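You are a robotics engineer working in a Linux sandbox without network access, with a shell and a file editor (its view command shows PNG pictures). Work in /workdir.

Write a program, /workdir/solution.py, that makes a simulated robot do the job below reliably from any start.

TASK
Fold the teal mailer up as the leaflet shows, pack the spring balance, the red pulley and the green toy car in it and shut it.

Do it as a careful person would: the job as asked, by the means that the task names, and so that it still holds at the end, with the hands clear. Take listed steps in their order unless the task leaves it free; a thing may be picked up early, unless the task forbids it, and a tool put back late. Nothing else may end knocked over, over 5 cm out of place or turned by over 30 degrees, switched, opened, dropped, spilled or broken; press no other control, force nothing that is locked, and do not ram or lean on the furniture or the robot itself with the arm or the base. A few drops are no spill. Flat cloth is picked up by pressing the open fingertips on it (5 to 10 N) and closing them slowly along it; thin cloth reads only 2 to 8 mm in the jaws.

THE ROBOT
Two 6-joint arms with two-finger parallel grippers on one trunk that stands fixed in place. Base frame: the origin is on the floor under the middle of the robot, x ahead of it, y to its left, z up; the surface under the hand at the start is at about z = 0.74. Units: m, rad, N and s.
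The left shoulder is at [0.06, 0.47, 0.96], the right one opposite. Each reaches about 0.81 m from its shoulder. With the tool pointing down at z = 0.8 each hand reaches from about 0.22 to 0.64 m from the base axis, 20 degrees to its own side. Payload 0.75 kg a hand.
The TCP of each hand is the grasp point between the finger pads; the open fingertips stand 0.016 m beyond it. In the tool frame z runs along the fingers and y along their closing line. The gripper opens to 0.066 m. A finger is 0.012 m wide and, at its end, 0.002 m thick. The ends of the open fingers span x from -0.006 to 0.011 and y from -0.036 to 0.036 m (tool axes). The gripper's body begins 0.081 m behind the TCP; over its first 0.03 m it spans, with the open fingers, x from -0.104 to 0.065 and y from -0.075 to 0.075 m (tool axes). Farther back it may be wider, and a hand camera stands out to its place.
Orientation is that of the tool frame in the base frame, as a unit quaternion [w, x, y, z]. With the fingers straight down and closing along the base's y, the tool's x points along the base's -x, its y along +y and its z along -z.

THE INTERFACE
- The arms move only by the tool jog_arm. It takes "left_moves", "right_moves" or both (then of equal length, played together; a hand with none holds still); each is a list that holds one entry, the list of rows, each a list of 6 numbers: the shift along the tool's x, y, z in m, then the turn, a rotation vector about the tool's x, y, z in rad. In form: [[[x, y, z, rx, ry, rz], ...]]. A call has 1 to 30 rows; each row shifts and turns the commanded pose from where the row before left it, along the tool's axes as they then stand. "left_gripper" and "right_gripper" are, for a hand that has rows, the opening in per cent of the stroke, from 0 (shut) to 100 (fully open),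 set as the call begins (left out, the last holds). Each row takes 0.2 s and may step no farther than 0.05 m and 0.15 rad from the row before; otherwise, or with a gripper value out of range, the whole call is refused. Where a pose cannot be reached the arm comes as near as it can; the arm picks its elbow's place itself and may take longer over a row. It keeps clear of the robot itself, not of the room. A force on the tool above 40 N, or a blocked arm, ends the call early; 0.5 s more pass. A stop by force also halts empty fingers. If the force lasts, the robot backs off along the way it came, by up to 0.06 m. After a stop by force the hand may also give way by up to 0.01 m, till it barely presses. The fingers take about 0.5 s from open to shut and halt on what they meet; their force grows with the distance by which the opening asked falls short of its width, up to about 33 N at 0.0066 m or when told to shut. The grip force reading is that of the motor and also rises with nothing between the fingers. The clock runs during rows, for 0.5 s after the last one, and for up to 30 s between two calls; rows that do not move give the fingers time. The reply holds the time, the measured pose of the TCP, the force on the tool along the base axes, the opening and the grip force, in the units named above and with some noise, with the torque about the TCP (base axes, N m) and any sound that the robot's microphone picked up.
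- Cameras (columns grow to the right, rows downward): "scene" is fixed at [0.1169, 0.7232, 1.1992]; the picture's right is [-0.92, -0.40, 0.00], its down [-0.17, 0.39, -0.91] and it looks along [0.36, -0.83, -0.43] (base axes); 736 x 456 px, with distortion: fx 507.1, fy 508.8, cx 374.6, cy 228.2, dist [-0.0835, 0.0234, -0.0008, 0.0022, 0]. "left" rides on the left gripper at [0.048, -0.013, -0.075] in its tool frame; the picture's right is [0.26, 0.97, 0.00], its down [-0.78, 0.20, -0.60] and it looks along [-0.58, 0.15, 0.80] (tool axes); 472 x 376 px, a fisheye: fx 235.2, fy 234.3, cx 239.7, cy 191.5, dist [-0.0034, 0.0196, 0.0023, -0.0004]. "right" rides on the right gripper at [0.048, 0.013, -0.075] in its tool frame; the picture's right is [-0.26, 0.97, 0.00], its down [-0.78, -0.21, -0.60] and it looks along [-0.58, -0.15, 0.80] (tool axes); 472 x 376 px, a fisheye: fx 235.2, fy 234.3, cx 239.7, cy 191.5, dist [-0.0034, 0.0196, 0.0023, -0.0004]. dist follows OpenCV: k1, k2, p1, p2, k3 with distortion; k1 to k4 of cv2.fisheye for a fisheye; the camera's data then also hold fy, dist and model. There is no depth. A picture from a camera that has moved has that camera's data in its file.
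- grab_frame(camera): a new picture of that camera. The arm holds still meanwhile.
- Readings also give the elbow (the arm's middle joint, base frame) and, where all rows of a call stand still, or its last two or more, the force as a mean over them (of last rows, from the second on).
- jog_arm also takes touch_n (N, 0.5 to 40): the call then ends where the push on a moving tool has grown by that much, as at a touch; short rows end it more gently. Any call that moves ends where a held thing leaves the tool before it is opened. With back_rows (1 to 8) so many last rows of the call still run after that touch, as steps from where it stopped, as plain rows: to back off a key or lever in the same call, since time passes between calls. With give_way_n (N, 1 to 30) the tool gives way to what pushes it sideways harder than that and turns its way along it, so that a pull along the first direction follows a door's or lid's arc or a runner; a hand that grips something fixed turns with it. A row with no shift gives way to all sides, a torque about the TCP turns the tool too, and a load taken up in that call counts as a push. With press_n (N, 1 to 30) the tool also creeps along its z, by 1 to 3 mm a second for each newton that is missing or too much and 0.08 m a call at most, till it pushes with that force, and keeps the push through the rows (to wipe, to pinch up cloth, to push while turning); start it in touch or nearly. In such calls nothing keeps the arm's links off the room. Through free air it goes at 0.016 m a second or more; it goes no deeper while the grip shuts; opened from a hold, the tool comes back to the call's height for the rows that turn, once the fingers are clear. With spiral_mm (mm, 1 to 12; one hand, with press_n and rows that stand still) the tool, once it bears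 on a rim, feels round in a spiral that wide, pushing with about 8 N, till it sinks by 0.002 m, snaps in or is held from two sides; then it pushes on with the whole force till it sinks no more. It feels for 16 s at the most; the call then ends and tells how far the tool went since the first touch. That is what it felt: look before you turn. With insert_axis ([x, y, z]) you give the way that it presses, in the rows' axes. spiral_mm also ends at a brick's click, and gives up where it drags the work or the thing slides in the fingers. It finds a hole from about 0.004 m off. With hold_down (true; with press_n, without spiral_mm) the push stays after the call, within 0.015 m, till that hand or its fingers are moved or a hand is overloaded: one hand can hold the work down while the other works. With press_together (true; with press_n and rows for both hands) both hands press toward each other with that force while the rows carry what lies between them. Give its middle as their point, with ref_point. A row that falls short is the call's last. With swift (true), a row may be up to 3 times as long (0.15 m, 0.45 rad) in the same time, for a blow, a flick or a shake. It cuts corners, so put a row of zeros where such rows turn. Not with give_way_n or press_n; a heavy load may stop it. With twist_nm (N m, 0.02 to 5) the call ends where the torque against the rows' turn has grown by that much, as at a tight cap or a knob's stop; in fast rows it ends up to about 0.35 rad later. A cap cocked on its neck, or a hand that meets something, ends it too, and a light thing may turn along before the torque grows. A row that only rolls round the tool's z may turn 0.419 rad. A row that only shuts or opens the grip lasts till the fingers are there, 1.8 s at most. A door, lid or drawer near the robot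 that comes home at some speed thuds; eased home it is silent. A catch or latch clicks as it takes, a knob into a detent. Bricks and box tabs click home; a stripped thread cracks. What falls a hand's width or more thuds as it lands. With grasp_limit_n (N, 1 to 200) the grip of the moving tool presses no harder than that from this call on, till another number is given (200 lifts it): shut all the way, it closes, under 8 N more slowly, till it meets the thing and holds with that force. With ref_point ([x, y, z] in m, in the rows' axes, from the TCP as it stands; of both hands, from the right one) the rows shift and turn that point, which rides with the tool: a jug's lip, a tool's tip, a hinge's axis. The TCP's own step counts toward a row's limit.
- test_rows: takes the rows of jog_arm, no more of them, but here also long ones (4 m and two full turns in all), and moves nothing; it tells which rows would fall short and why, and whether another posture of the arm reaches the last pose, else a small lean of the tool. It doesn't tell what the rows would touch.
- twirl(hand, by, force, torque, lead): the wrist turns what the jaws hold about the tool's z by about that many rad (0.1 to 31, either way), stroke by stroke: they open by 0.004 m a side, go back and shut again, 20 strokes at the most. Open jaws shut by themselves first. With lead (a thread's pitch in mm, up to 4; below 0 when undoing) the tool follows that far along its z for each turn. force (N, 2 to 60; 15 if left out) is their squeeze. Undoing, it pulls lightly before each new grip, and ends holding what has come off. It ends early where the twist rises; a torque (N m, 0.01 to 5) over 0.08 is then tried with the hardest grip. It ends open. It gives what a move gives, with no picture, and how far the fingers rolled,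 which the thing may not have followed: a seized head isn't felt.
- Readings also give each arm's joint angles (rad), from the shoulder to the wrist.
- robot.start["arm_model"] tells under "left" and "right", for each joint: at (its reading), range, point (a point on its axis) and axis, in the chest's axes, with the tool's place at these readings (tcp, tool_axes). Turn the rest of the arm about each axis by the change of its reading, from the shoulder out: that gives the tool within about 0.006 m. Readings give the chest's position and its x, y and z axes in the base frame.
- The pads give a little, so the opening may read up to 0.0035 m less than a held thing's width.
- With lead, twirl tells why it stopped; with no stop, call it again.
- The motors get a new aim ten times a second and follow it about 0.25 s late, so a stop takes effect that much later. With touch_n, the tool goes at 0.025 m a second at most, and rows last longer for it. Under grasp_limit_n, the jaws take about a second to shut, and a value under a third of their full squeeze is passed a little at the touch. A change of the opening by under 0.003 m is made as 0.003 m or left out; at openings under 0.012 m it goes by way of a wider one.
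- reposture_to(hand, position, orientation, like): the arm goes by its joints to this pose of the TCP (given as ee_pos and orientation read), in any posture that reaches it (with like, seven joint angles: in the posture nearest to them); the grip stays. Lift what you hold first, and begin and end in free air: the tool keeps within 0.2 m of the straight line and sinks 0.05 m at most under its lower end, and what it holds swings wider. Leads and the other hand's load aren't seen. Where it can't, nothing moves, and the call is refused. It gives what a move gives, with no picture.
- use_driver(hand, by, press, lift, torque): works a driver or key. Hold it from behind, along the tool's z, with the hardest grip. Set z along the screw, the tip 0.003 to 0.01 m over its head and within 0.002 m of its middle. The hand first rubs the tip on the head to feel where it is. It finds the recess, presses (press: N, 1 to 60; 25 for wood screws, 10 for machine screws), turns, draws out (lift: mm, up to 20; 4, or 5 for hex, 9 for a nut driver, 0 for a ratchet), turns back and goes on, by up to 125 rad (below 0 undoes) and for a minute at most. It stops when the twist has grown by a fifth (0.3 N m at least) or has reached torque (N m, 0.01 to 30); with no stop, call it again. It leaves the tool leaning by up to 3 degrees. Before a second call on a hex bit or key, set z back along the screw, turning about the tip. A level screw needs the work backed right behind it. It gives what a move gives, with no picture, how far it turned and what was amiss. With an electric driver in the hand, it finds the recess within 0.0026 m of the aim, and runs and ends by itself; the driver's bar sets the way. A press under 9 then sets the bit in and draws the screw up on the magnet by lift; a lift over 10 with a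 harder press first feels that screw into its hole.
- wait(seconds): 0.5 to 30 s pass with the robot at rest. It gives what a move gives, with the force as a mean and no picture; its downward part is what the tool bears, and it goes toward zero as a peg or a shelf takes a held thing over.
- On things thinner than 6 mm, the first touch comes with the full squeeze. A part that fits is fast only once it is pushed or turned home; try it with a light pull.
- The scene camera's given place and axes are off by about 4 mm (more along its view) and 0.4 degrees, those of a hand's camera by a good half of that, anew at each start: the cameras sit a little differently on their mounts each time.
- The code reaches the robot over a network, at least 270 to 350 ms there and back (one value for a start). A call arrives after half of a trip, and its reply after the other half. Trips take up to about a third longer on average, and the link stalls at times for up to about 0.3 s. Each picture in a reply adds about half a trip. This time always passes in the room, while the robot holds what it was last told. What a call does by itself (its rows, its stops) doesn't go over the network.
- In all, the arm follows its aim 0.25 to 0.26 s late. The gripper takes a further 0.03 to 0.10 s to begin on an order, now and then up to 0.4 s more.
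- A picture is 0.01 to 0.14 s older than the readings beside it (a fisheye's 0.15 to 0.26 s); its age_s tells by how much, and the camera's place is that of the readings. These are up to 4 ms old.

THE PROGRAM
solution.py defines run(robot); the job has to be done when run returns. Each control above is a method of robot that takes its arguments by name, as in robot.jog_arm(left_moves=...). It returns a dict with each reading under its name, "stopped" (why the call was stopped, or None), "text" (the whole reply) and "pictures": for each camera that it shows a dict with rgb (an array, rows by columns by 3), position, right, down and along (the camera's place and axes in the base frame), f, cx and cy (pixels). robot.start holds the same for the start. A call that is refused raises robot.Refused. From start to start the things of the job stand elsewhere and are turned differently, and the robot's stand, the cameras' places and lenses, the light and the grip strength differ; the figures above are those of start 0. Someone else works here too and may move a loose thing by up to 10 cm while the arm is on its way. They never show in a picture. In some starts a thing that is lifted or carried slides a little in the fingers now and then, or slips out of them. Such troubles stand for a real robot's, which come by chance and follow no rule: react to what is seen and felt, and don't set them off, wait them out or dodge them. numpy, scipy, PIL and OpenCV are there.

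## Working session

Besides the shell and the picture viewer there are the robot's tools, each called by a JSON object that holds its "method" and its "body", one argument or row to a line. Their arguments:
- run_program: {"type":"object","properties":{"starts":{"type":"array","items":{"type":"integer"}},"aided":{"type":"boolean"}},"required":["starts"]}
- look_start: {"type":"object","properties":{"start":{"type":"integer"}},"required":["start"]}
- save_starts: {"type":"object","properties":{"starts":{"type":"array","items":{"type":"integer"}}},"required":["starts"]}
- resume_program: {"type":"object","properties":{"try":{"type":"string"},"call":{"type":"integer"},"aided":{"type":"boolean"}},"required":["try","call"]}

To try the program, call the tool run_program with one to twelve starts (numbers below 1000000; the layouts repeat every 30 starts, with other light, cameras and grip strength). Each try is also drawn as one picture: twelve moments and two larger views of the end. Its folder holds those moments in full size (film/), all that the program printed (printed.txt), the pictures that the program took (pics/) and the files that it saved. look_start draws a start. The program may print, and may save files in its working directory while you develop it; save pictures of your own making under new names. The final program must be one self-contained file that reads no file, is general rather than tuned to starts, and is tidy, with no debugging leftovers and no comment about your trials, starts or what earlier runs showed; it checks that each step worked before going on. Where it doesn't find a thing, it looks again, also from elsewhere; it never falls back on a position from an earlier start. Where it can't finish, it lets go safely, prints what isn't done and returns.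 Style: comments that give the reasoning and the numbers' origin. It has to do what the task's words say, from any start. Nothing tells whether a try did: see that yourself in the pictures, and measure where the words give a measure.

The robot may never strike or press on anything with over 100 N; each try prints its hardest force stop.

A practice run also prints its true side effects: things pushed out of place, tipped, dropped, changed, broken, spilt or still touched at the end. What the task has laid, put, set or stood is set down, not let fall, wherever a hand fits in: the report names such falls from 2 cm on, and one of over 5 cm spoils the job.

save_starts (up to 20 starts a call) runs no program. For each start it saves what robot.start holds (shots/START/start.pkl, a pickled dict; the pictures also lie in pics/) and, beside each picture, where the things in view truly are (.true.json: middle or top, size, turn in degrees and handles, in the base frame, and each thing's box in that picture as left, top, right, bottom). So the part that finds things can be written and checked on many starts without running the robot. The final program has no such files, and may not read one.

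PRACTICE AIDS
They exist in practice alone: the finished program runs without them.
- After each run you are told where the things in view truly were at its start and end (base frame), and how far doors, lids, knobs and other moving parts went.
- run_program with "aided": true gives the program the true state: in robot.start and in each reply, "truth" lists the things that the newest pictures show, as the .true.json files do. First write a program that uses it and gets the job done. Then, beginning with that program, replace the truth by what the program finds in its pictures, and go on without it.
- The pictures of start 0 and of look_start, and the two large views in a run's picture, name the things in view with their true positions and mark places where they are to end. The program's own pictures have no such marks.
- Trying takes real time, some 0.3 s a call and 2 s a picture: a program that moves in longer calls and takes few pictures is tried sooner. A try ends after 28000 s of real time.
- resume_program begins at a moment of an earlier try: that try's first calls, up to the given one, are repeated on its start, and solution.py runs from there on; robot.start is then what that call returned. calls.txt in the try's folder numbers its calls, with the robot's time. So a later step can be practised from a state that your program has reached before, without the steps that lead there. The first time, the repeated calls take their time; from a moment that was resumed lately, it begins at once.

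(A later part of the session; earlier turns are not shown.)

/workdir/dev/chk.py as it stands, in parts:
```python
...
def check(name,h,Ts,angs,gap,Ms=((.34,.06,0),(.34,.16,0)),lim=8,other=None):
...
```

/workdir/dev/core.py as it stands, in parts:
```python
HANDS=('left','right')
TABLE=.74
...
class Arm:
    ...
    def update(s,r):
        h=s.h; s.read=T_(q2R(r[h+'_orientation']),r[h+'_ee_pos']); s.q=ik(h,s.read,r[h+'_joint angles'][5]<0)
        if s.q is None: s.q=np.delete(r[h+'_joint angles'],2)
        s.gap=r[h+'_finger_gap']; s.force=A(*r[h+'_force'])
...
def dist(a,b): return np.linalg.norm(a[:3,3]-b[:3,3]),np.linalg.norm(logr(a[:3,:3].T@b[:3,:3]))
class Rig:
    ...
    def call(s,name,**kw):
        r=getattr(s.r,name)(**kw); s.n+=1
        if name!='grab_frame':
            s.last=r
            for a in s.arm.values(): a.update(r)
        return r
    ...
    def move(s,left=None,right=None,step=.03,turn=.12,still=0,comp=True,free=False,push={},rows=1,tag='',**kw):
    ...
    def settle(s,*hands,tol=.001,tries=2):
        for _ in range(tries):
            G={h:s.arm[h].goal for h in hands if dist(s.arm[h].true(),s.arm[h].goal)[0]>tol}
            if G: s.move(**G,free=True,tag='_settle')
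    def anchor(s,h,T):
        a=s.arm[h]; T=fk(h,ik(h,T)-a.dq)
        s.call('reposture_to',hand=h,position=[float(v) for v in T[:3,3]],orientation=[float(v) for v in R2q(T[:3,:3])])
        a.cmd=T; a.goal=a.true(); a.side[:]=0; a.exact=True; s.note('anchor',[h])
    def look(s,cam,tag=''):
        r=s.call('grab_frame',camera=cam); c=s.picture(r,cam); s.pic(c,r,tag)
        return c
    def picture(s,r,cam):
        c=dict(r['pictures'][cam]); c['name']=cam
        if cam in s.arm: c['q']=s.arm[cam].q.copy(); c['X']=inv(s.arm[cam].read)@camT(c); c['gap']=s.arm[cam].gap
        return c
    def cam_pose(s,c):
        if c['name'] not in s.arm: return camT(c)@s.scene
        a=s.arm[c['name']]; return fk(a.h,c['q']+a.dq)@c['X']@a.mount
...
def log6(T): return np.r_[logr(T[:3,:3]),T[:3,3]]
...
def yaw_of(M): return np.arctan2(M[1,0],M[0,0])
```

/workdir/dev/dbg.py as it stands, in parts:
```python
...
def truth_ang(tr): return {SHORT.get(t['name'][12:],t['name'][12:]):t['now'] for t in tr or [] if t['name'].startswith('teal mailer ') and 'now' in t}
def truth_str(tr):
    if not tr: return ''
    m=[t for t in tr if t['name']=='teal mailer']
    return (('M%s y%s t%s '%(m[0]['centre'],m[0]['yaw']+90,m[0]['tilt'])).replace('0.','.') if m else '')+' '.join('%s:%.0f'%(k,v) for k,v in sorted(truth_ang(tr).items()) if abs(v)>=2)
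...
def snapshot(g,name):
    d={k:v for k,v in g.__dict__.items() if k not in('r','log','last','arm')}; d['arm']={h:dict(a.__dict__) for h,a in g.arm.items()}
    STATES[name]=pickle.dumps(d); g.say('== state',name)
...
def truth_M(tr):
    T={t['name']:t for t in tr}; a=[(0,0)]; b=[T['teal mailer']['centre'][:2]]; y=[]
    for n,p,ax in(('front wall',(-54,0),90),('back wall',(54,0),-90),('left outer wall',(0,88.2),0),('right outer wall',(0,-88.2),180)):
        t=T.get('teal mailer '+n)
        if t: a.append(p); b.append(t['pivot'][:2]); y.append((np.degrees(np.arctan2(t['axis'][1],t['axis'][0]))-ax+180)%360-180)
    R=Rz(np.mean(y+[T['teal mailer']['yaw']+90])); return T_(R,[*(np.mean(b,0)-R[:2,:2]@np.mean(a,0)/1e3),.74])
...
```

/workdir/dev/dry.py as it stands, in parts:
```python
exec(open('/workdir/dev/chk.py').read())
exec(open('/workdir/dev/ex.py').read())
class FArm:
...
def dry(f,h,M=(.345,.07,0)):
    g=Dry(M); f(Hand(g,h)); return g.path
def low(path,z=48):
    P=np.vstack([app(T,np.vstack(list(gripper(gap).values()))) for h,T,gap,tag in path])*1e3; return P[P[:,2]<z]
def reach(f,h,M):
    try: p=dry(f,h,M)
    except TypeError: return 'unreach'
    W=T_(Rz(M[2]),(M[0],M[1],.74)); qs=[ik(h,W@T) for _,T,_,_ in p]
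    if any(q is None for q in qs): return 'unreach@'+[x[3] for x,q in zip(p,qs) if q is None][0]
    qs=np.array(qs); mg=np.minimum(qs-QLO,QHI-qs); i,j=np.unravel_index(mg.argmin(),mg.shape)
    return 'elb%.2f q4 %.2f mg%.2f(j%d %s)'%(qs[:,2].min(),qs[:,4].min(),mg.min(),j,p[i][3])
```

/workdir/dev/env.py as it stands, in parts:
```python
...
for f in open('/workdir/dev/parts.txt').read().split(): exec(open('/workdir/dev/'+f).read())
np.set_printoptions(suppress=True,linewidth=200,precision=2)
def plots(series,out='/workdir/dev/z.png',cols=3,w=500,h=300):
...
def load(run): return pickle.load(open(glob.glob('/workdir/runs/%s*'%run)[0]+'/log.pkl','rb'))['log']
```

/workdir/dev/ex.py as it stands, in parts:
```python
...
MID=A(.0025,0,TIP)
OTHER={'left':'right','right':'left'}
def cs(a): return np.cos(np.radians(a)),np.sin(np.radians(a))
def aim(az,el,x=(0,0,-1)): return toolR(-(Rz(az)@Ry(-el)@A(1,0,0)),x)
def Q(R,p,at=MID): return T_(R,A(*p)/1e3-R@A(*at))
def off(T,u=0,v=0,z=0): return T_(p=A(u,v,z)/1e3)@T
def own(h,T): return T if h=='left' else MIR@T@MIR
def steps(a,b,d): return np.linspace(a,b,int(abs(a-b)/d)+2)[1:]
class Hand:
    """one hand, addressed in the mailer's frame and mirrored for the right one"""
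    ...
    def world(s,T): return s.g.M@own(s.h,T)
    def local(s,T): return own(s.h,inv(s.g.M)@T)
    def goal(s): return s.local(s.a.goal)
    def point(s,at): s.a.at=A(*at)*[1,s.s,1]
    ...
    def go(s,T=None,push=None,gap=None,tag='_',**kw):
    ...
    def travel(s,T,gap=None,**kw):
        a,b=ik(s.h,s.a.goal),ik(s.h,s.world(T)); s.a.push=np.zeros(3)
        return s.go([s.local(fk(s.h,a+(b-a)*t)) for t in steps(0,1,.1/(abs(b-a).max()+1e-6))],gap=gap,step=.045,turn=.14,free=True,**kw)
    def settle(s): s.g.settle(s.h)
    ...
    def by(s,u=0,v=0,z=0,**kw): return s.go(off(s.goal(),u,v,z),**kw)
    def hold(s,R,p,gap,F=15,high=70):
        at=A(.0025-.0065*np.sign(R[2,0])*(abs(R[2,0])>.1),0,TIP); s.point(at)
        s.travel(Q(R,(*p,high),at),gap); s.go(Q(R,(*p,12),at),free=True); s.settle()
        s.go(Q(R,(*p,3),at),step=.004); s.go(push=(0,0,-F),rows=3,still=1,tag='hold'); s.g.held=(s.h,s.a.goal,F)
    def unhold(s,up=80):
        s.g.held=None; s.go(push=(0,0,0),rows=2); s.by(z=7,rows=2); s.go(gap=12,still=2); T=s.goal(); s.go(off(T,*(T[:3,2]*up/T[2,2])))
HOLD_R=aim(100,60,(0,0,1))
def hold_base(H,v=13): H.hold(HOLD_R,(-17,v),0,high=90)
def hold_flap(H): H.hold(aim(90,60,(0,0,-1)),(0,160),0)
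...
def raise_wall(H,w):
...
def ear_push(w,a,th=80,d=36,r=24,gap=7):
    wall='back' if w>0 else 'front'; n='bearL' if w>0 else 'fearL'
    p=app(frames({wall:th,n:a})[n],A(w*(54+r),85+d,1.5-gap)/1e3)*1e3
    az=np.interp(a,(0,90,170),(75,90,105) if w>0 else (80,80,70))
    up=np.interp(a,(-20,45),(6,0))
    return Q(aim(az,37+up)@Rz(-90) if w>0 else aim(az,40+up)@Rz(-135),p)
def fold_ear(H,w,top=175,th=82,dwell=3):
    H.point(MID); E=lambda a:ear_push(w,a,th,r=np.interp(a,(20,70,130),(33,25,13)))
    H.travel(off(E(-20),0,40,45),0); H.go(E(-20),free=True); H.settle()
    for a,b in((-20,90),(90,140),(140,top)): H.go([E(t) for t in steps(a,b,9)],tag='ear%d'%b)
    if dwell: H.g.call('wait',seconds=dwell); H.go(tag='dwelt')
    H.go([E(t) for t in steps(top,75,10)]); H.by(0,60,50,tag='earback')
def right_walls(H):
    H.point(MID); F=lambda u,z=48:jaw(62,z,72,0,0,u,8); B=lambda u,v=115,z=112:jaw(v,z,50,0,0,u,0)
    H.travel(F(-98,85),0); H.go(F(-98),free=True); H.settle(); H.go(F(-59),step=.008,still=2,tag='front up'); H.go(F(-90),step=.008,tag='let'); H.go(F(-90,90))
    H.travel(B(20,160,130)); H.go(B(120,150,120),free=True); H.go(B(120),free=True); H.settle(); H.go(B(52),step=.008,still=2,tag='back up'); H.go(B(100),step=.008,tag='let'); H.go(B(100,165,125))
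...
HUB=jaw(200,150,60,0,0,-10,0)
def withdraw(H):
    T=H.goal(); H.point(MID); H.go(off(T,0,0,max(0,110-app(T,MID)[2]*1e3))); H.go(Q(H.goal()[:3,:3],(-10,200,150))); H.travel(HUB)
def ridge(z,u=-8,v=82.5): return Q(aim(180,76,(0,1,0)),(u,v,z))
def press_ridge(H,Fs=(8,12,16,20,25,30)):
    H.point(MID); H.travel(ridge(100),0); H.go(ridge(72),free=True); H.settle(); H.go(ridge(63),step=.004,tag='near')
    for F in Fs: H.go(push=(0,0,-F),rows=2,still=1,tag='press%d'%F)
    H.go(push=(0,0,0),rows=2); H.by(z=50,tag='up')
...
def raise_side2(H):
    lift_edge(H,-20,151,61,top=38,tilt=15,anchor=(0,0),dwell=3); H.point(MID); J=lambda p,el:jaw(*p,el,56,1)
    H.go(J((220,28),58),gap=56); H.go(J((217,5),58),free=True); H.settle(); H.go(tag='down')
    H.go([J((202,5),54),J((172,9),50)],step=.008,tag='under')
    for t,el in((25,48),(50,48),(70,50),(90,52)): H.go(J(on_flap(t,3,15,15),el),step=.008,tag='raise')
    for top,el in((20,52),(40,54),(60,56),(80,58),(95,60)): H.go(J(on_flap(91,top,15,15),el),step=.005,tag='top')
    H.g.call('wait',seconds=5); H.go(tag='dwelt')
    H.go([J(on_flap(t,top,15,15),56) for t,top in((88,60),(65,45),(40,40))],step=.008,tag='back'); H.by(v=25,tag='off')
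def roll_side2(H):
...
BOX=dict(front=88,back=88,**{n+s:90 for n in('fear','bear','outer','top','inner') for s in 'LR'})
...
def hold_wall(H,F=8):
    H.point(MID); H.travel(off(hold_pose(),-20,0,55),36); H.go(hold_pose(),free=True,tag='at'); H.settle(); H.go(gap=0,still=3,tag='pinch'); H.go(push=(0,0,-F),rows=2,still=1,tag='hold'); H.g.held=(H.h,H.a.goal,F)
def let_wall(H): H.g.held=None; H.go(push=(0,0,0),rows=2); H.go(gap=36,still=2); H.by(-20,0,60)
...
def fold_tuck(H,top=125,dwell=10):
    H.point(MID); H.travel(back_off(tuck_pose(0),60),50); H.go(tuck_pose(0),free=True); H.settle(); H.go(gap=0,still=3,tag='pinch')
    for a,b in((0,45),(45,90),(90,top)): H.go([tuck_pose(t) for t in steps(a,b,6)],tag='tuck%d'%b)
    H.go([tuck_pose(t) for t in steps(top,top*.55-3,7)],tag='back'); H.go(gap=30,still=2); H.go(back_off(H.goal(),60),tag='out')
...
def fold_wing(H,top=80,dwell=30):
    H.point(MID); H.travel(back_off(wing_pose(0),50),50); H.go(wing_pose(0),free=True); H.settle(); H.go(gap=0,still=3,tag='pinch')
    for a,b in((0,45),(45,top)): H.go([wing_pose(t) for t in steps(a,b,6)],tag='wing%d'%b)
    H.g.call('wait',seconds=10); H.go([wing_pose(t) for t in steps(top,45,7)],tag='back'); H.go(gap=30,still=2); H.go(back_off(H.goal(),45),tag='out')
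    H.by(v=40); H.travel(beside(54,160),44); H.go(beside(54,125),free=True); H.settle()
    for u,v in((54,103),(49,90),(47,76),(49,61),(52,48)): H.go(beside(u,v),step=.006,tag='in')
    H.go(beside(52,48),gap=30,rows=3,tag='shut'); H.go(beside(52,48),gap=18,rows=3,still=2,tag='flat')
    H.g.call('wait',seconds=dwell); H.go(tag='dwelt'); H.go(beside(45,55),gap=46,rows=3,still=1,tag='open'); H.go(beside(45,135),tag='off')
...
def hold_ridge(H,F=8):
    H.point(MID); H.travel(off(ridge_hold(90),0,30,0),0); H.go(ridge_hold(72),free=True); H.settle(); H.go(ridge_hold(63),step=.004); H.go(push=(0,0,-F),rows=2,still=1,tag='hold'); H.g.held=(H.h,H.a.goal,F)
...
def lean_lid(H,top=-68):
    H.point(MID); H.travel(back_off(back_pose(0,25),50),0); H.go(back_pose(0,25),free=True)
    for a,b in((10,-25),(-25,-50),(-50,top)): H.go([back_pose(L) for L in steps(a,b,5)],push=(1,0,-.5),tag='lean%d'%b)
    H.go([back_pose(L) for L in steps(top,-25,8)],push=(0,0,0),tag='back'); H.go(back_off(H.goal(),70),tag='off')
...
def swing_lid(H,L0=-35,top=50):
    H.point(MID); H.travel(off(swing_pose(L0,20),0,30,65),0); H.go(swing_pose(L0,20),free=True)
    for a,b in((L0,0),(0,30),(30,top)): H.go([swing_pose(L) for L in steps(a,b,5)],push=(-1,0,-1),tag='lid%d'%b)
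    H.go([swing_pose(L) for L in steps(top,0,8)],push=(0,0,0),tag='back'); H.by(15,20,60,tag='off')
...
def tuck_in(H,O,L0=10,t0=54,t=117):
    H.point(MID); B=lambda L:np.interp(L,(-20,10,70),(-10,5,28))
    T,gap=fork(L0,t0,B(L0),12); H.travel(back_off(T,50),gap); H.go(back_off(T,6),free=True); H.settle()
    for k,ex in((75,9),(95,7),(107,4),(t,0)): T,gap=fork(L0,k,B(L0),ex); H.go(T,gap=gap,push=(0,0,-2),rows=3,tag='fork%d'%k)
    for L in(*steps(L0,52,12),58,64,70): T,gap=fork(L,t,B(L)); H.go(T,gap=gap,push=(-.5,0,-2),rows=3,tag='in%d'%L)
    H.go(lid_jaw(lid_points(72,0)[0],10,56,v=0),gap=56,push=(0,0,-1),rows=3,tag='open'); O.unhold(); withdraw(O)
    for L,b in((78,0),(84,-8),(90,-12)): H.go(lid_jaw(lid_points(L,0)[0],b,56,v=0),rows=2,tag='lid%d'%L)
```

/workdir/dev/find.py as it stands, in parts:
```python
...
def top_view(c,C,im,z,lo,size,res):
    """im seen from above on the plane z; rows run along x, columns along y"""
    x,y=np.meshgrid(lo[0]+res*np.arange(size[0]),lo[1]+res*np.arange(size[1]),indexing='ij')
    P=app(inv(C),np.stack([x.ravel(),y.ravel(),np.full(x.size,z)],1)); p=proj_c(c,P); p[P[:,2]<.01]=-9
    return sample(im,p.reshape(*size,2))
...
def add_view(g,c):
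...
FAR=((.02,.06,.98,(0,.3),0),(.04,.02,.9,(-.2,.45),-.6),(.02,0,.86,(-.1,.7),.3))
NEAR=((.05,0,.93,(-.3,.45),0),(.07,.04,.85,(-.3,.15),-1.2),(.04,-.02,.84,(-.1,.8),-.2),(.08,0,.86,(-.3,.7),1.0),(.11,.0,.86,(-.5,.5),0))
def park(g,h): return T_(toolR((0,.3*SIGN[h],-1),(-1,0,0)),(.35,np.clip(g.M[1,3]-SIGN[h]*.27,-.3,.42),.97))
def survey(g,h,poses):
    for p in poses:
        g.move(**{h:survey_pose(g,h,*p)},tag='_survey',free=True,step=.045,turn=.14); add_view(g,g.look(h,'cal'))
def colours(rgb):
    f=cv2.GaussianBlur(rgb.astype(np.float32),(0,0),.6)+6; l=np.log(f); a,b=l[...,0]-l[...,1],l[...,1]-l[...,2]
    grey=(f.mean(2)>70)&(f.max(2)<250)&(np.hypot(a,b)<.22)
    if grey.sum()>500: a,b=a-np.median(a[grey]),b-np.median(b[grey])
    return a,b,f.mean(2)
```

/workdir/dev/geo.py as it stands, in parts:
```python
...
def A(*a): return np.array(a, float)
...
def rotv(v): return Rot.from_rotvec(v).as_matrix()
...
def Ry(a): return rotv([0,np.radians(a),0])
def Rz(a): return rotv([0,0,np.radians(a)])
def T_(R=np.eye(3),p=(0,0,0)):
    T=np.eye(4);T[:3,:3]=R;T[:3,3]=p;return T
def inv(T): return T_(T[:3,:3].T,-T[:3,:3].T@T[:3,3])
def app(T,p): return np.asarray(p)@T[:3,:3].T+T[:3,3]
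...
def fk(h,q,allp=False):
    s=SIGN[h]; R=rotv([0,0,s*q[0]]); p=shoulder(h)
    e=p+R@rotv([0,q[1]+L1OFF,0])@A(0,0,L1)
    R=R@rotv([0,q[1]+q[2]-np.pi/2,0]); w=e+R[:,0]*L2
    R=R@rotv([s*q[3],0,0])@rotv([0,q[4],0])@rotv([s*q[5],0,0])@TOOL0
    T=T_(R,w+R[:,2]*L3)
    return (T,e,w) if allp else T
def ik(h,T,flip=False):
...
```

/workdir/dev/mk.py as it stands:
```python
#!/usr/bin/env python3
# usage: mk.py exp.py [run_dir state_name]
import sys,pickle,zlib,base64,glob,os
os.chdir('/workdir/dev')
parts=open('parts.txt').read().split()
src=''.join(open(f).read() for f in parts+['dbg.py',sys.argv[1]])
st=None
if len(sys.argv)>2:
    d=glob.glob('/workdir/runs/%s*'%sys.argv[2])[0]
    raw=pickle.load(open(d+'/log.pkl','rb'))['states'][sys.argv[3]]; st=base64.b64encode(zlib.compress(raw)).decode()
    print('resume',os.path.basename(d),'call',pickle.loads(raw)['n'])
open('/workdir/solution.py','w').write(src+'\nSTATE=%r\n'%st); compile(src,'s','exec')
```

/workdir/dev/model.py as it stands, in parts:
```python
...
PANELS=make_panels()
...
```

View /workdir/dev/z.png

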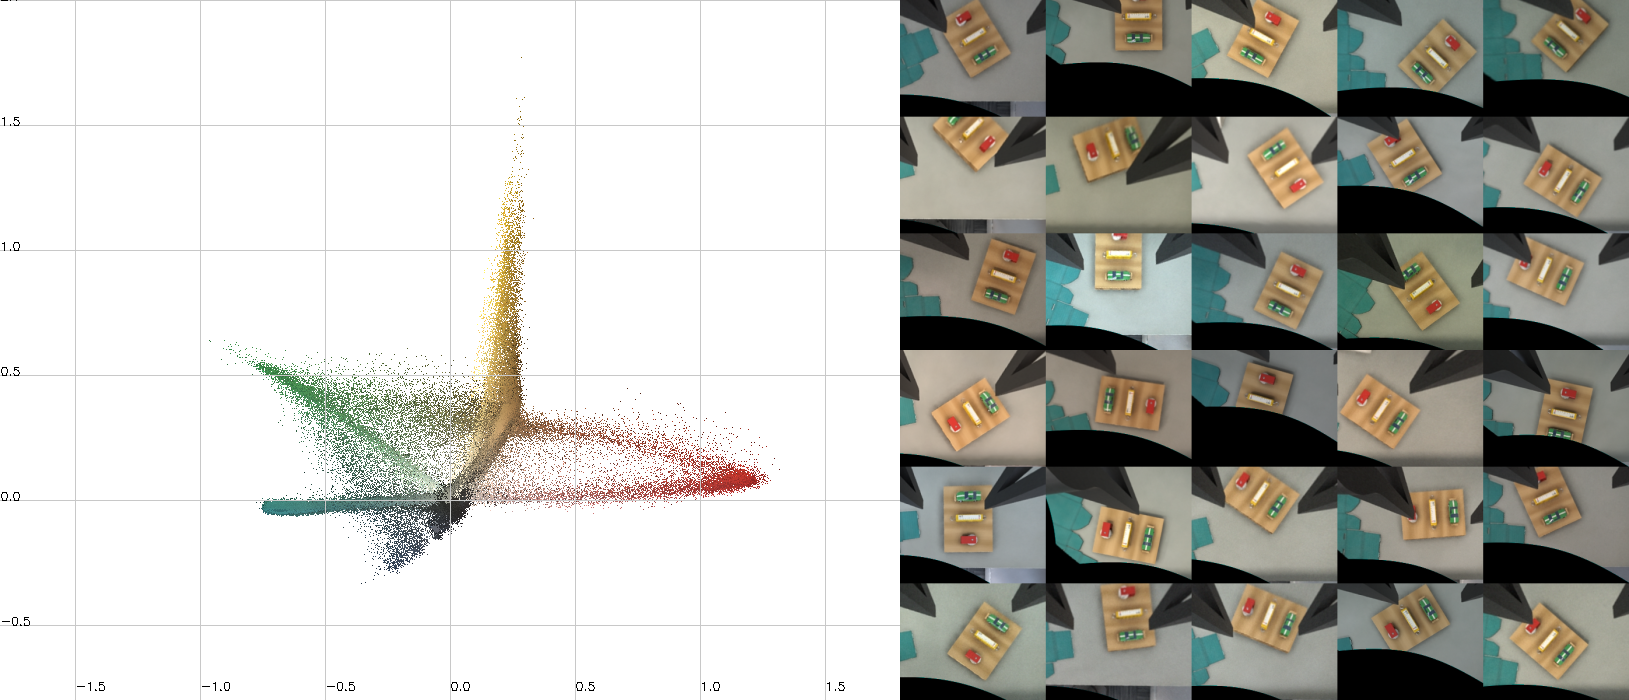

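```bash
cd /workdir; cat >> dev/find.py <<'E'
BOARD=.022
CAR,PULLEY,BALANCE='green toy car','red pulley','spring balance'
GOODS={CAR:((76,30,20),lambda a,b:(a<-.22)&(b>.2)),PULLEY:((42,20,17),lambda a,b:(a>.65)&(b<.28)),BALANCE:((93,20,17),lambda a,b:(b>.6)&(a>0)&(a<.42))}
def wood(a,b): return (a>.1)&(a<.42)&(b>.17)
def blobs(c,C,test,z,res,bridge):
    """outlines (base x, y) of the patches of one colour, laid on the plane z"""
    a,b,_=colours(c['rgb']); lo=A(.15,-.6); m=top_view(c,C,test(a,b).astype(np.float32),z,lo,(int(.55/res),int(1.05/res)),res)>.5
    k=int(bridge/res)|1; whole=cv2.morphologyEx(m.astype(np.uint8),cv2.MORPH_CLOSE,cv2.getStructuringElement(cv2.MORPH_ELLIPSE,(k,k)))
    out=cv2.findContours(whole,cv2.RETR_EXTERNAL,cv2.CHAIN_APPROX_SIMPLE)[0]
    return [cv2.convexHull((lo+res*o[:,0,::-1]).astype(np.float32))[:,0] for o in out if len(o)>3]
def rectangle(hull):
    p=cv2.boxPoints(cv2.minAreaRect(hull*1e3)).astype(float)/1e3; e=sorted((p[1]-p[0],p[2]-p[1]),key=np.linalg.norm)
    return p.mean(0),np.arctan2(e[1][1],e[1][0]),np.linalg.norm(e[1])*1e3,np.linalg.norm(e[0])*1e3
def find_board(c,C):
    for o in sorted(blobs(c,C,wood,TABLE+BOARD,.002,.004),key=cv2.contourArea)[::-1][:1]:
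        if cv2.contourArea(o)>.01: return o.astype(float)
def find_good(c,C,name,foot):
    (length,width,height),test=GOODS[name]; best=None
    for o in blobs(c,C,test,foot+height/2e3,.001,.016):
        p,yaw,l,w=rectangle(o); miss=np.hypot(l-length,w-width)
        if l>.5*length and miss<45 and(best is None or miss<best[0]): best=(miss,T_(rotv([0,0,yaw]),(*p,foot)))
    if best and name==PULLEY:
        miss,P=best; red=top_view(c,inv(P)@C,colours(c['rgb'])[0],height/1e3,(-.015,-.004),(31,9),.001)
        if np.nanmean(red[:13])<np.nanmean(red[-13:]): best=(miss,P@T_(Rz(180)))
    return best
E
cat > dev/b.py <<'E'
exec(open('/workdir/dev/dry.py').read())
for n,f in dict(earB=lambda H:fold_ear(H,1,150,84),earF=lambda H:fold_ear(H,-1,150,84),raise_=raise_side2).items():
    p=dry(f,'right')
    for z in(25,45):
        P=low(p,z); print(n,z,[(u,int(P[(P[:,0]>=u)&(P[:,0]<u+30),1].min())) for u in range(-150,150,30) if((P[:,0]>=u)&(P[:,0]<u+30)).any()])
    print([reach(f,'right',(.34,y,0)) for y in(.19,.21)])
W=dict(front=84,back=84)
for w,n in((1,'bearL'),(-1,'fearL')):
    S=[-20,0,20,45,70,100,130,150]; check('ear','left',[ear_push(w,a,84,r=np.interp(a,(20,70,130),(33,25,13))) for a in S],[dict(W,**{n:a}) for a in S],0,(),7)
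L=load('052')
for r in L:
    if 'pic' in r and r['tag']=='board':
        c=r['pic']; o=find_board(c,r['T']); print('board',np.round(rectangle(o.astype(np.float32))[0],3),np.round(rectangle(o.astype(np.float32))[1:],2))
        for n in GOODS:
            f=find_good(c,r['T'],n,.762); print('  ',n,f and(round(f[0],1),np.round(f[1][:2,3],4),round(np.degrees(yaw_of(f[1])),1)))
E
sed -i 's/precision=2/precision=3/' dev/env.py; python3 dev/b.py
```

```text
earB 25 [(-30, -214), (0, -227), (30, -226), (60, -223)]
earB 45 [(-30, -232), (0, -255), (30, -258), (60, -255), (90, -247), (120, -237)]
['elb0.97 q4 0.30 mg0.16(j1 _)', 'elb0.84 q4 0.29 mg0.10(j1 _)']
earF 25 [(-60, -187), (-30, -193), (60, -196)]
earF 45 [(-90, -242), (-60, -243), (-30, -224), (0, -157), (30, -259), (60, -258), (90, -219)]
['elb1.14 q4 0.49 mg0.19(j1 ear150)', 'elb1.01 q4 0.49 mg0.13(j1 ear150)']
raise_ 25 [(-60, -247), (-30, -247), (0, -245)]
raise_ 45 [(-60, -271), (-30, -271), (0, -271)]
['elb0.93 q4 0.27 mg0.27(j1 top)', 'elb0.73 q4 0.29 mg0.17(j1 top)']Traceback (most recent call last):
  File "/workdir/dev/b.py", line 9, in <module>
    S=[-20,0,20,45,70,100,130,150]; check('ear','left',[ear_push(w,a,84,r=np.interp(a,(20,70,130),(33,25,13))) for a in S],[dict(W,**{n:a}) for a in S],0,(),7)
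                                    ~~~~~^^^^^^^^^^^^^^^^^^^^^^^^^^^^^^^^^^^^^^^^^^^^^^^^^^^^^^^^^^^^^^^^^^^^^^^^^^^^^^^^^^^^^^^^^^^^^^^^^^^^^^^^^^^^^^^^^^^^^^
  File "<string>", line 41, in check
IndexError: tuple index out of range
```

```bash
cd /workdir; sed -i 's/for a in S\],0,(),7)/for a in S],0,((.345,.07,0),),7)/; s/^for n,f in dict(earB.*items():/for n,f in {}.items():/' dev/b.py; python3 dev/b.py
```

```text
ear: tip+/bearL 0@0 fing+/bearL 0@0 tip-/bearL 0@0 fing-/bearL 0@0
   y0.07 elbow 1.77..2.15 q3 1.1..2.0 q4 0.71..0.99 roll -1.2..-0.7
ear: tip+/fearL 0@0 fing+/fearL 0@0 tip-/fearL 0@0 fing-/fearL 0@0 rail/wingL 2@6
   y0.07 elbow 2.06..2.40 q3 1.4..1.6 q4 0.71..0.85 roll -0.3..-0.2
board [ 0.431 -0.34 ] [ -1.51 220.71 161.19]
   green toy car (np.float64(3.2), array([ 0.435, -0.409]), np.float64(3.4))
   red pulley (np.float64(7.8), array([ 0.431, -0.268]), np.float64(180.0))
   spring balance None
board [ 0.431 -0.339] [ -1.49 219.51 158.76]
   green toy car (np.float64(1.7), array([ 0.435, -0.409]), np.float64(3.6))
   red pulley (np.float64(10.0), array([ 0.43 , -0.268]), np.float64(-175.2))
   spring balance (np.float64(5.7), array([ 0.431, -0.339]), np.float64(3.6))
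board [ 0.429 -0.34 ] [ -1.5  218.53 158.63]
   green toy car (np.float64(3.0), array([ 0.433, -0.408]), np.float64(3.8))
   red pulley (np.float64(16.1), array([ 0.431, -0.268]), np.float64(-173.9))
   spring balance (np.float64(7.2), array([ 0.431, -0.339]), np.float64(3.3))
```

```bash
cd /workdir; sed -i 's/lambda a,b:(b>.6)&(a>0)&(a<.42))}/lambda a,b:(b>.55)\&(a>0)\&(a<.42))}/; s/foot+height\/2e3,.001,.016)/foot+height\/2e3,.001,.022)/' dev/find.py
cat > dev/job.py <<'E'
WORK=(.345,.07)
LOOK=Q(aim(90,68,(0,0,-1)),(15,140,230))
def look_at(h,p,d,el=80,az=190):
    """tool pose whose camera has p in the middle of its clear view from distance d"""
    R=aim(az,el,(0,0,-1))@Ry(15); return T_(R,A(*p)+Rz(az)@Ry(-el)@A(d,0,0)-R@A(.048,0,-.075))
def see_board(g,R):
    p=A(.44,-.26); g.board=None
    for _ in range(3):
        R.travel(R.local(look_at('right',(*p,TABLE+BOARD),.32)),66); c=g.look('right','board'); o=find_board(c,g.cam_pose(c))
        if o is None: continue
        p,yaw,l,w=rectangle(o.astype(np.float32)); g.board=T_(rotv([0,0,yaw]),(*p,TABLE+BOARD))
        if abs(l-220)<12 and abs(w-160)<12: break
    g.say('board',g.board[:2,3]*1e3,round(l),round(w))
def clear_y(g,zones):
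    y=WORK[1]
    for inset,u0,u1,v in zones:
        c=A((1,1,0),(1,-1,0),(-1,-1,0),(-1,1,0))*A(110-inset,80-inset,0)/1e3
        P=app(g.board,np.vstack([np.linspace(c[i-1],c[i],60) for i in range(4)])); u=(P[:,0]-WORK[0])*1e3; k=(u>u0)&(u<u1)
        if k.any(): y=max(y,P[k,1].max()+v/1e3)
    return y
FLAT_ZONES=((0,-65,20,253),(0,-65,100,233),(0,-120,220,150),(25,-65,30,275),(25,-95,150,262))
RAISED_ZONES=((0,-70,70,122),(25,-70,70,145))
def offset(g,W):
    d=inv(W)@g.M; return np.linalg.norm(d[:2,3]),abs(np.degrees(yaw_of(d)))
def drag(H,W,F=5,u=-8):
    g=H.g; H.hold(HOLD_R,(u,13),20,F,high=90); T=H.goal(); d=(inv(g.M)@W)[:3,3]*[1,H.s,0]; way=H.local(W@own(H.h,T))
    H.go(way,push=d/(np.linalg.norm(d)+.004)*.33*F+(0,0,-F),step=.008,turn=.05,still=1,tag='drag'); g.M=W; H.unhold()
def to_look(H):
    if dist(H.goal(),LOOK)[0]>.03: withdraw(H,LOOK,66)
    else: H.go(LOOK,gap=66,free=True)
def flat_views(g,hands):
    for H in hands: to_look(H)
    for cam in [H.h for H in hands]+['scene']: add_view(g,g.look(cam,'cal'))
def prepare(g,L,R):
    for cam in('left','scene','right'): add_view(g,g.picture(g.r.start,cam))
    for h in HANDS: g.anchor(h,park(g,h))
    for h in HANDS: survey(g,h,FAR); g.move(**{h:park(g,h)},free=True,step=.045,turn=.14,tag='_')
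    see_board(g,R); g.work=T_(p=(WORK[0],min(clear_y(g,FLAT_ZONES),.21),TABLE)); g.say('work',g.work[:2,3]*1e3,'misfit',g.misfit)
    g.move(right=park(g,'right'),free=True,step=.045,turn=.14,tag='_')
    for _ in range(3):
        d,a=offset(g,g.work); g.say('off',round(d*1e3),round(a,1))
        if d<.007 and a<3: break
        drag(L,g.work,u=8); g.epochs.append(g.M); flat_views(g,[L])
    for h in HANDS:
        g.move(**{OTHER[h]:park(g,OTHER[h])},free=True,step=.045,turn=.14,tag='_'); survey(g,h,NEAR); g.move(**{h:park(g,h)},free=True,step=.045,turn=.14,tag='_')
    for H in(L,R): H.travel(LOOK,66)
    flat_views(g,(L,R)); g.say('misfit',g.misfit,'dq',np.r_[L.a.dq,R.a.dq]*1e3)
def observe(g,tag,**expect):
    hands=[Hand(g,h) for h in HANDS if not(g.held and g.held[0]==h)]
    for H in hands: to_look(H)
    g.ang.update(expect); track(g,[g.look(cam,'_') for cam in(*HANDS,'scene')],tag)
def walls(g,L,R):
    hold_flap(R); observe(g,'held')
    raise_wall(L,1); observe(g,'back',back=86)
    raise_wall(L,-1); R.unhold(); observe(g,'front',front=86)
def ears(g,L,R):
    hold_base(R,np.interp(g.M[1,3],(.08,.2),(13,58))); fold_ear(L,-1,150,84,20); fold_ear(L,1,150,84,20); R.unhold(); observe(g,'earsL',fearL=88,bearL=88)
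    hold_base(L); fold_ear(R,1,150,84,20); withdraw(R); fold_ear(R,-1,150,84,20); observe(g,'earsR',fearR=88,bearR=88)
    right_walls(R); observe(g,'upright')
def sides(g,L,R):
    raise_side2(R); observe(g,'raisedR',outerR=42,topR=46,innerR=15); W=T_(p=(WORK[0],clear_y(g,RAISED_ZONES),TABLE))
    if offset(g,W)[0]>.025:
        withdraw(R); R.go(off(HUB,0,1e3*(g.M[1,3]-W[1,3]),0),free=True); L.unhold(); drag(L,W); g.work=W; observe(g,'dragged'); hold_base(L)
    snapshot(g,'raisedR'); R.travel(HUB,56); roll_side2(R); press_ridge(R,(10,16,22)); L.unhold(); observe(g,'sideR',outerR=90,topR=90,innerR=90,fearR=90,bearR=90,front=88,back=88); snapshot(g,'sideR')
    hold_base(R); raise_side2(L); observe(g,'raisedL',outerL=42,topL=46,innerL=15); L.travel(HUB,56); roll_side2(L); press_ridge(L,(10,16,22)); R.unhold(); observe(g,'sideL',**BOX)
def flaps(g,L,R):
    hold_wall(R,5); fold_tuck(L,110); observe(g,'tuck',tuck=54); fold_wing(L); let_wall(R); observe(g,'wingL',wingL=92)
    hold_wall(L,5); fold_wing(R); let_wall(L); observe(g,'wingR',wingR=92); snapshot(g,'wings')
    hold_ridge(R,10); lean_lid(L); R.unhold(); observe(g,'leant',lid=-28,tuck=42)
PLACES={CAR:(0,4,22,-26,20),PULLEY:(-17,18,26,42,20),BALANCE:(0,12,-11,0,0)}
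def pack(g,H,name,P):
    """P: item frame, origin at its foot"""
    along,lean,u,v,tilt=PLACES[name]; width=GOODS[name][0][1]; best=None
    for turn in(180,) if name==PULLEY else(0,180):
      for flip in(0,180):
        G=Q(Ry(lean)@np.diag([1.,-1,-1])@Rz(flip),(-along,0,6)); D=g.M@T_(Ry(-tilt)@Rz(-90),A(u,v,5+width/2*cs(tilt)[1])/1e3); Ts=P@T_(Rz(turn))@G,D@G
        qs=[ik(H.h,T) for T in Ts]
        if any(q is None for q in qs): continue
        m=max(abs(q[5]) for q in qs)
        if best is None or m<best[0]: best=(m,*Ts)
    _,a,b=best; a,b=H.local(a),H.local(b); H.point(MID)
    H.travel(off(a,z=70),width+26); H.go(off(a,z=25),free=True); H.settle(); H.go(a,step=.008,free=True,tag='at'); H.go(gap=0,still=4,tag='grip')
    H.by(z=25,step=.01); H.by(z=40,tag='lifted'); up=lambda d:off(b,-d*cs(tilt)[1],0,d*cs(tilt)[0]); top=up(80); gate=off(top,-12,200-app(top,MID)[1]*1e3,0)
    H.travel(gate); H.go([off(top,-12),top],free=True,tag='over'); H.go(up(25),step=.012,free=True); H.settle(); H.go(b,step=.006,still=1,tag='down')
    H.go(gap=width+8,still=3,tag='open'); H.go(top,step=.012); g.look(H.h,'in'); H.go([off(top,-12),gate],free=True)
def goods(g,L,R):
    for name in GOODS:
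        L.travel(off(HUB,0,60,0)); R.travel(HUB,66); p=g.board[:3,3]
        for d in(.28,.2):
            R.travel(R.local(look_at('right',p,d)),66); c=g.look('right','goods'); miss,P=find_good(c,g.cam_pose(c),name,TABLE+BOARD); p=P[:3,3]
        pack(g,R,name,P); observe(g,name)
def shut(g,L,R):
    hold_ridge(R,10); swing_lid(L); observe(g,'swung',lid=13,tuck=50); tuck_in(L,R,g.ang['lid'],g.ang['tuck'])
    for F in(3,6,10): L.go(push=(0,0,-F),rows=2,still=1)
    g.call('wait',seconds=30); L.go(push=(0,0,0),rows=2); L.by(z=12,step=.003); L.by(z=60,step=.01); observe(g,'shut',lid=90,tuck=90)
STAGES=[prepare,walls,ears,sides,flaps,goods,shut]
E
python3 - <<'E'
s=open('/workdir/dev/ex.py').read()
s=s.replace("""def withdraw(H):
    T=H.goal(); H.point(MID); H.go(off(T,0,0,max(0,110-app(T,MID)[2]*1e3))); H.go(Q(H.goal()[:3,:3],(-10,200,150))); H.travel(HUB)""","""def withdraw(H,to=HUB,gap=None):
    T=H.goal(); H.point(MID); z=max(app(T,MID)[2]*1e3,110); H.go([off(T,0,0,z-app(T,MID)[2]*1e3),Q(T[:3,:3],(-10,200,max(z,150)))],step=.04); H.travel(to,gap)""")
s=s.replace("""        a,b=ik(s.h,s.a.goal),ik(s.h,s.world(T)); s.a.push=np.zeros(3)
        return s.go([s.local(fk(s.h,a+(b-a)*t)) for t in steps(0,1,.1/(abs(b-a).max()+1e-6))],gap=gap,step=.045,turn=.14,free=True,**kw)""","""        qs=[ik(s.h,s.a.goal),ik(s.h,s.world(T))]; s.a.push=np.zeros(3)
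        if app(s.goal(),MID)[2]>.2>app(T,MID)[2] and dist(s.goal(),LOOK)[0]<.03: qs.insert(1,ik(s.h,s.world(HUB)))
        return s.go([s.local(fk(s.h,a+(b-a)*t)) for a,b in zip(qs,qs[1:]) for t in steps(0,1,.1/(abs(b-a).max()+1e-6))],gap=gap,step=.045,turn=.14,free=True,**kw)""")
open('/workdir/dev/ex.py','w').write(s)
s=open('/workdir/dev/dbg.py').read()
s+='''
def merged(g,n):
    T={}
    for r in g.log[-n:]:
        for t in r.get('truth') or []: T[t['name']]=t
    return list(T.values())
def cheat_track(g,pics,tag):
    tr=merged(g,len(pics)); Mt=truth_M(tr)
    if not hasattr(g,'D'): g.D=g.M@inv(Mt)
    M=g.D@Mt; d=log6(inv(g.M)@M); A_=truth_ang(tr)
    g.log.append(dict(n=g.n,tag=tag,obs=len(pics),M0=g.M,Mt=M,ang0=dict(g.ang),angt=A_,truth=tr))
    g.say('OBS',tag,'moved %.1f %.1f %.1fdeg'%(d[3]*1e3,d[4]*1e3,np.degrees(d[2])),truth_str(tr)); g.M=M
    bad=[k for k,v in A_.items() if k in PANELS and abs(v-g.ang.get(k,0))>32]; g.ang.update({k:v for k,v in A_.items() if k in PANELS})
    if bad: raise RuntimeError('bad %s'%bad)
def stages(g,first=0,last=99):
    L,R=Hand(g,'left'),Hand(g,'right')
    for f in STAGES[first:last]:
        f(g,L,R)
        if f is prepare: g.D=g.M@inv(true_M2(merged(g,3))); g.say('D',log6(inv(g.M)@g.D@g.M)*1e3)
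        snapshot(g,f.__name__)
def true_M2(truth):
    T={t['name']:t for t in truth}; m=T['teal mailer']; a=[];b=[]
    flat={'front wall':(-83.5,0),'back wall':(83.5,0),'left outer wall':(0,117.8),'right outer wall':(0,-117.8),'lid':(165.4,0),'left inner wall':(0,183.1),'right inner wall':(0,-183.1),'left front ear':(-82.1,108.7),'right front ear':(-82.1,-108.7),'left back ear':(82.1,108.7),'right back ear':(82.1,-108.7),'left wall top':(0,150.7),'right wall top':(0,-150.7)}
    for n,p in flat.items():
        if 'teal mailer '+n in T: a.append(A(*p)/1e3); b.append(T['teal mailer '+n]['centre'][:2])
    a=np.array(a+[(0,0)]);b=np.array(b+[m['centre'][:2]]); ca,cb=a.mean(0),b.mean(0); u,v=a-ca,b-cb
    yaw=np.arctan2((u[:,0]*v[:,1]-u[:,1]*v[:,0]).sum(),(u*v).sum()); R=rotv([0,0,yaw])
    return T_(R,[*(cb-R[:2,:2]@ca),.74])
'''
open('/workdir/dev/dbg.py','w').write(s)
E
echo "geo.py model.py core.py find.py ex.py job.py" > dev/parts.txt
cat > dev/e2.py <<'E'
VERB=True
track=cheat_track
def main(g): stages(g,0,1)
E
python3 dev/mk.py e2.py
```

```text
(no output)
```

{"method": "run_program", "body": {
  "starts": [13,18],
  "aided": true
}}

```text
start 13: the program ran to its end; ended at 176 s after 94 calls; force stops 0; side effects: none; picture: runs/055_start13/film.png
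truly, at the start (base frame, m): teal mailer middle [0.275, 0.096, 0.741], turned -124.0 degrees; spring balance middle [0.399, -0.286, 0.77], turned 127.0 degrees; teal mailer inside top [0.278, 0.094, 0.743], turned -124.0 degrees; red pulley middle [0.344, -0.329, 0.77], turned 127.0 degrees; green toy car middle [0.457, -0.246, 0.774], turned 127.0 degrees; goods board middle [0.4, -0.288, 0.754], turned 127.0 degrees; teal mailer right back ear middle [0.283, -0.04, 0.741], turned to 0.0 degrees (shut 90.0, open 0.0); teal mailer back wall middle [0.344, 0.049, 0.741], turned to -0.0 degrees (shut 90.0, open 0.0); teal mailer right outer wall middle [0.209, -0.002, 0.741], turned to -0.0 degrees (shut 90.0, open 0.0); teal mailer right wall top middle [0.191, -0.029, 0.741], turned to 0.0 degrees (shut 90.0, open 0.0); teal mailer right lid wing middle [0.358, -0.078, 0.741], turned to 0.0 degrees (shut 90.0, open 0.0); teal mailer lid middle [0.412, 0.004, 0.741], turned to -0.0 degrees (shut 90.0, open 0.0); teal mailer right inner wall middle [0.173, -0.056, 0.741], turned to 0.0 degrees (shut 90.0, open 0.0); teal mailer right front ear middle [0.146, 0.051, 0.741], turned to -0.0 degrees (shut 90.0, open 0.0); teal mailer front wall middle [0.206, 0.142, 0.741], turned to 0.0 degrees (shut 90.0, open 0.0); teal mailer left back ear middle [0.404, 0.141, 0.741], turned to 0.0 degrees (shut 90.0, open 0.0)
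truly, at the end (base frame, m): teal mailer middle [0.334, 0.09, 0.742], turned -125.0 degrees; spring balance middle [0.399, -0.286, 0.77], turned 127.0 degrees; teal mailer inside top [0.337, 0.087, 0.743], turned -125.0 degrees; red pulley middle [0.344, -0.329, 0.77], turned 127.0 degrees; green toy car middle [0.457, -0.246, 0.774], turned 127.0 degrees; teal mailer left wall top middle [0.421, 0.213, 0.742], turned to -0.0 degrees (shut 90.0, open 0.0); teal mailer left outer wall middle [0.402, 0.186, 0.742], turned to 0.0 degrees (shut 90.0, open 0.0); teal mailer right wall top middle [0.247, -0.034, 0.742], turned to -0.0 degrees (shut 90.0, open 0.0); teal mailer left inner wall middle [0.439, 0.239, 0.742], turned to -0.0 degrees (shut 90.0, open 0.0); teal mailer right outer wall middle [0.266, -0.007, 0.742], turned to 0.0 degrees (shut 90.0, open 0.0); teal mailer right inner wall middle [0.228, -0.06, 0.742], turned to -0.0 degrees (shut 90.0, open 0.0); teal mailer left back ear middle [0.463, 0.131, 0.742], turned to 0.0 degrees (shut 90.0, open 0.0); teal mailer right back ear middle [0.338, -0.047, 0.742], turned to 0.0 degrees (shut 90.0, open 0.0); teal mailer left front ear middle [0.329, 0.226, 0.742], turned to 0.0 degrees (shut 90.0, open 0.0); teal mailer right front ear middle [0.204, 0.048, 0.742], turned to 0.0 degrees (shut 90.0, open 0.0); teal mailer left lid wing middle [0.526, 0.074, 0.742], turned to 0.0 degrees (shut 90.0, open 0.0)
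truly, parts that move: teal mailer right back ear turns from 90 (shut) to 0 (open) degrees: 0 at the start, 0 to 0 on the way, 0 at the end; teal mailer back wall turns from 90 (shut) to 0 (open) degrees: -0 at the start, -0 to -0 on the way, -0 at the end; teal mailer right outer wall turns from 90 (shut) to 0 (open) degrees: -0 at the start, -0 to -0 on the way, 0 at the end; teal mailer right wall top turns from 90 (shut) to 0 (open) degrees: 0 at the start, 0 to 0 on the way, -0 at the end; teal mailer right lid wing turns from 90 (shut) to 0 (open) degrees: 0 at the start, 0 to 0 on the way, 0 at the end; teal mailer lid turns from 90 (shut) to 0 (open) degrees: -0 at the start, -0 to -0 on the way, 0 at the end; teal mailer right inner wall turns from 90 (shut) to 0 (open) degrees: 0 at the start, 0 to 0 on the way, -0 at the end; teal mailer right front ear turns from 90 (shut) to 0 (open) degrees: -0 at the start, -0 to -0 on the way, 0 at the end

start 18: the program ran to its end; ended at 175 s after 94 calls; force stops 0; side effects: none; picture: runs/055_start18/film.png
truly, at the start (base frame, m): teal mailer middle [0.361, 0.218, 0.741], turned -105.0 degrees; spring balance middle [0.391, -0.142, 0.77], turned -35.0 degrees; teal mailer inside top [0.365, 0.217, 0.743], turned -105.0 degrees; red pulley middle [0.429, -0.083, 0.77], turned -35.0 degrees; green toy car middle [0.349, -0.198, 0.774], turned -35.0 degrees; green car rear left wheel middle [0.336, -0.177, 0.768], turned to 0.0 degrees (shut 0.0, open 360.0); goods board middle [0.388, -0.14, 0.754], turned -35.0 degrees; green car front left wheel middle [0.374, -0.203, 0.768], turned to 0.0 degrees (shut 0.0, open 360.0); teal mailer front wall middle [0.281, 0.24, 0.741],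 turned to 0.0 degrees (shut 90.0, open 0.0); teal mailer back wall middle [0.442, 0.197, 0.741], turned to -0.0 degrees (shut 90.0, open 0.0); teal mailer left outer wall middle [0.392, 0.332, 0.741], turned to -0.0 degrees (shut 90.0, open 0.0); teal mailer right inner wall middle [0.313, 0.042, 0.741], turned to 0.0 degrees (shut 90.0, open 0.0); teal mailer left front ear middle [0.31, 0.345, 0.741], turned to -0.0 degrees (shut 90.0, open 0.0); teal mailer right outer wall middle [0.33, 0.105, 0.741], turned to -0.0 degrees (shut 90.0, open 0.0); teal mailer right front ear middle [0.253, 0.135, 0.741], turned to -0.0 degrees (shut 90.0, open 0.0); teal mailer left back ear middle [0.469, 0.302, 0.741], turned to 0.0 degrees (shut 90.0, open 0.0)
truly, at the end (base frame, m): teal mailer middle [0.343, 0.213, 0.742], turned -103.0 degrees; spring balance middle [0.391, -0.142, 0.77], turned -35.0 degrees; teal mailer inside top [0.347, 0.212, 0.743], turned -103.0 degrees; red pulley middle [0.429, -0.083, 0.77], turned -35.0 degrees; green toy car middle [0.349, -0.198, 0.774], turned -35.0 degrees; teal mailer left wall top middle [0.377, 0.36, 0.742], turned to -0.0 degrees (shut 90.0, open 0.0); teal mailer left outer wall middle [0.37, 0.328, 0.742], turned to 0.0 degrees (shut 90.0, open 0.0); teal mailer right wall top middle [0.309, 0.066, 0.742], turned to -0.0 degrees (shut 90.0, open 0.0); teal mailer left inner wall middle [0.385, 0.391, 0.742], turned to -0.0 degrees (shut 90.0, open 0.0); teal mailer right outer wall middle [0.317, 0.098, 0.742], turned to 0.0 degrees (shut 90.0, open 0.0); teal mailer right inner wall middle [0.302, 0.034, 0.742], turned to -0.0 degrees (shut 90.0, open 0.0); teal mailer left back ear middle [0.448, 0.3, 0.742],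 turned to 0.0 degrees (shut 90.0, open 0.0); teal mailer right back ear middle [0.399, 0.088, 0.742], turned to 0.0 degrees (shut 90.0, open 0.0); teal mailer left front ear middle [0.288, 0.337, 0.742], turned to 0.0 degrees (shut 90.0, open 0.0); teal mailer right front ear middle [0.239, 0.125, 0.742], turned to 0.0 degrees (shut 90.0, open 0.0); teal mailer left lid wing middle [0.527, 0.271, 0.742], turned to 0.0 degrees (shut 90.0, open 0.0)
truly, parts that move: green car rear left wheel turns from 0 (shut) to 360 (open) degrees: 0 at the start, 0 to 0 on the way, 0 at the end; green car front left wheel turns from 0 (shut) to 360 (open) degrees: 0 at the start, 0 to 0 on the way, 0 at the end; teal mailer front wall turns from 90 (shut) to 0 (open) degrees: 0 at the start, 0 to 0 on the way, 0 at the end; teal mailer back wall turns from 90 (shut) to 0 (open) degrees: -0 at the start, -0 to -0 on the way, -0 at the end; teal mailer left outer wall turns from 90 (shut) to 0 (open) degrees: -0 at the start, -0 to -0 on the way, 0 at the end; teal mailer right inner wall turns from 90 (shut) to 0 (open) degrees: 0 at the start, 0 to 0 on the way, -0 at the end; teal mailer left front ear turns from 90 (shut) to 0 (open) degrees: -0 at the start, -0 to -0 on the way, 0 at the end; teal mailer right outer wall turns from 90 (shut) to 0 (open) degrees: -0 at the start, -0 to -0 on the way, 0 at the end
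```

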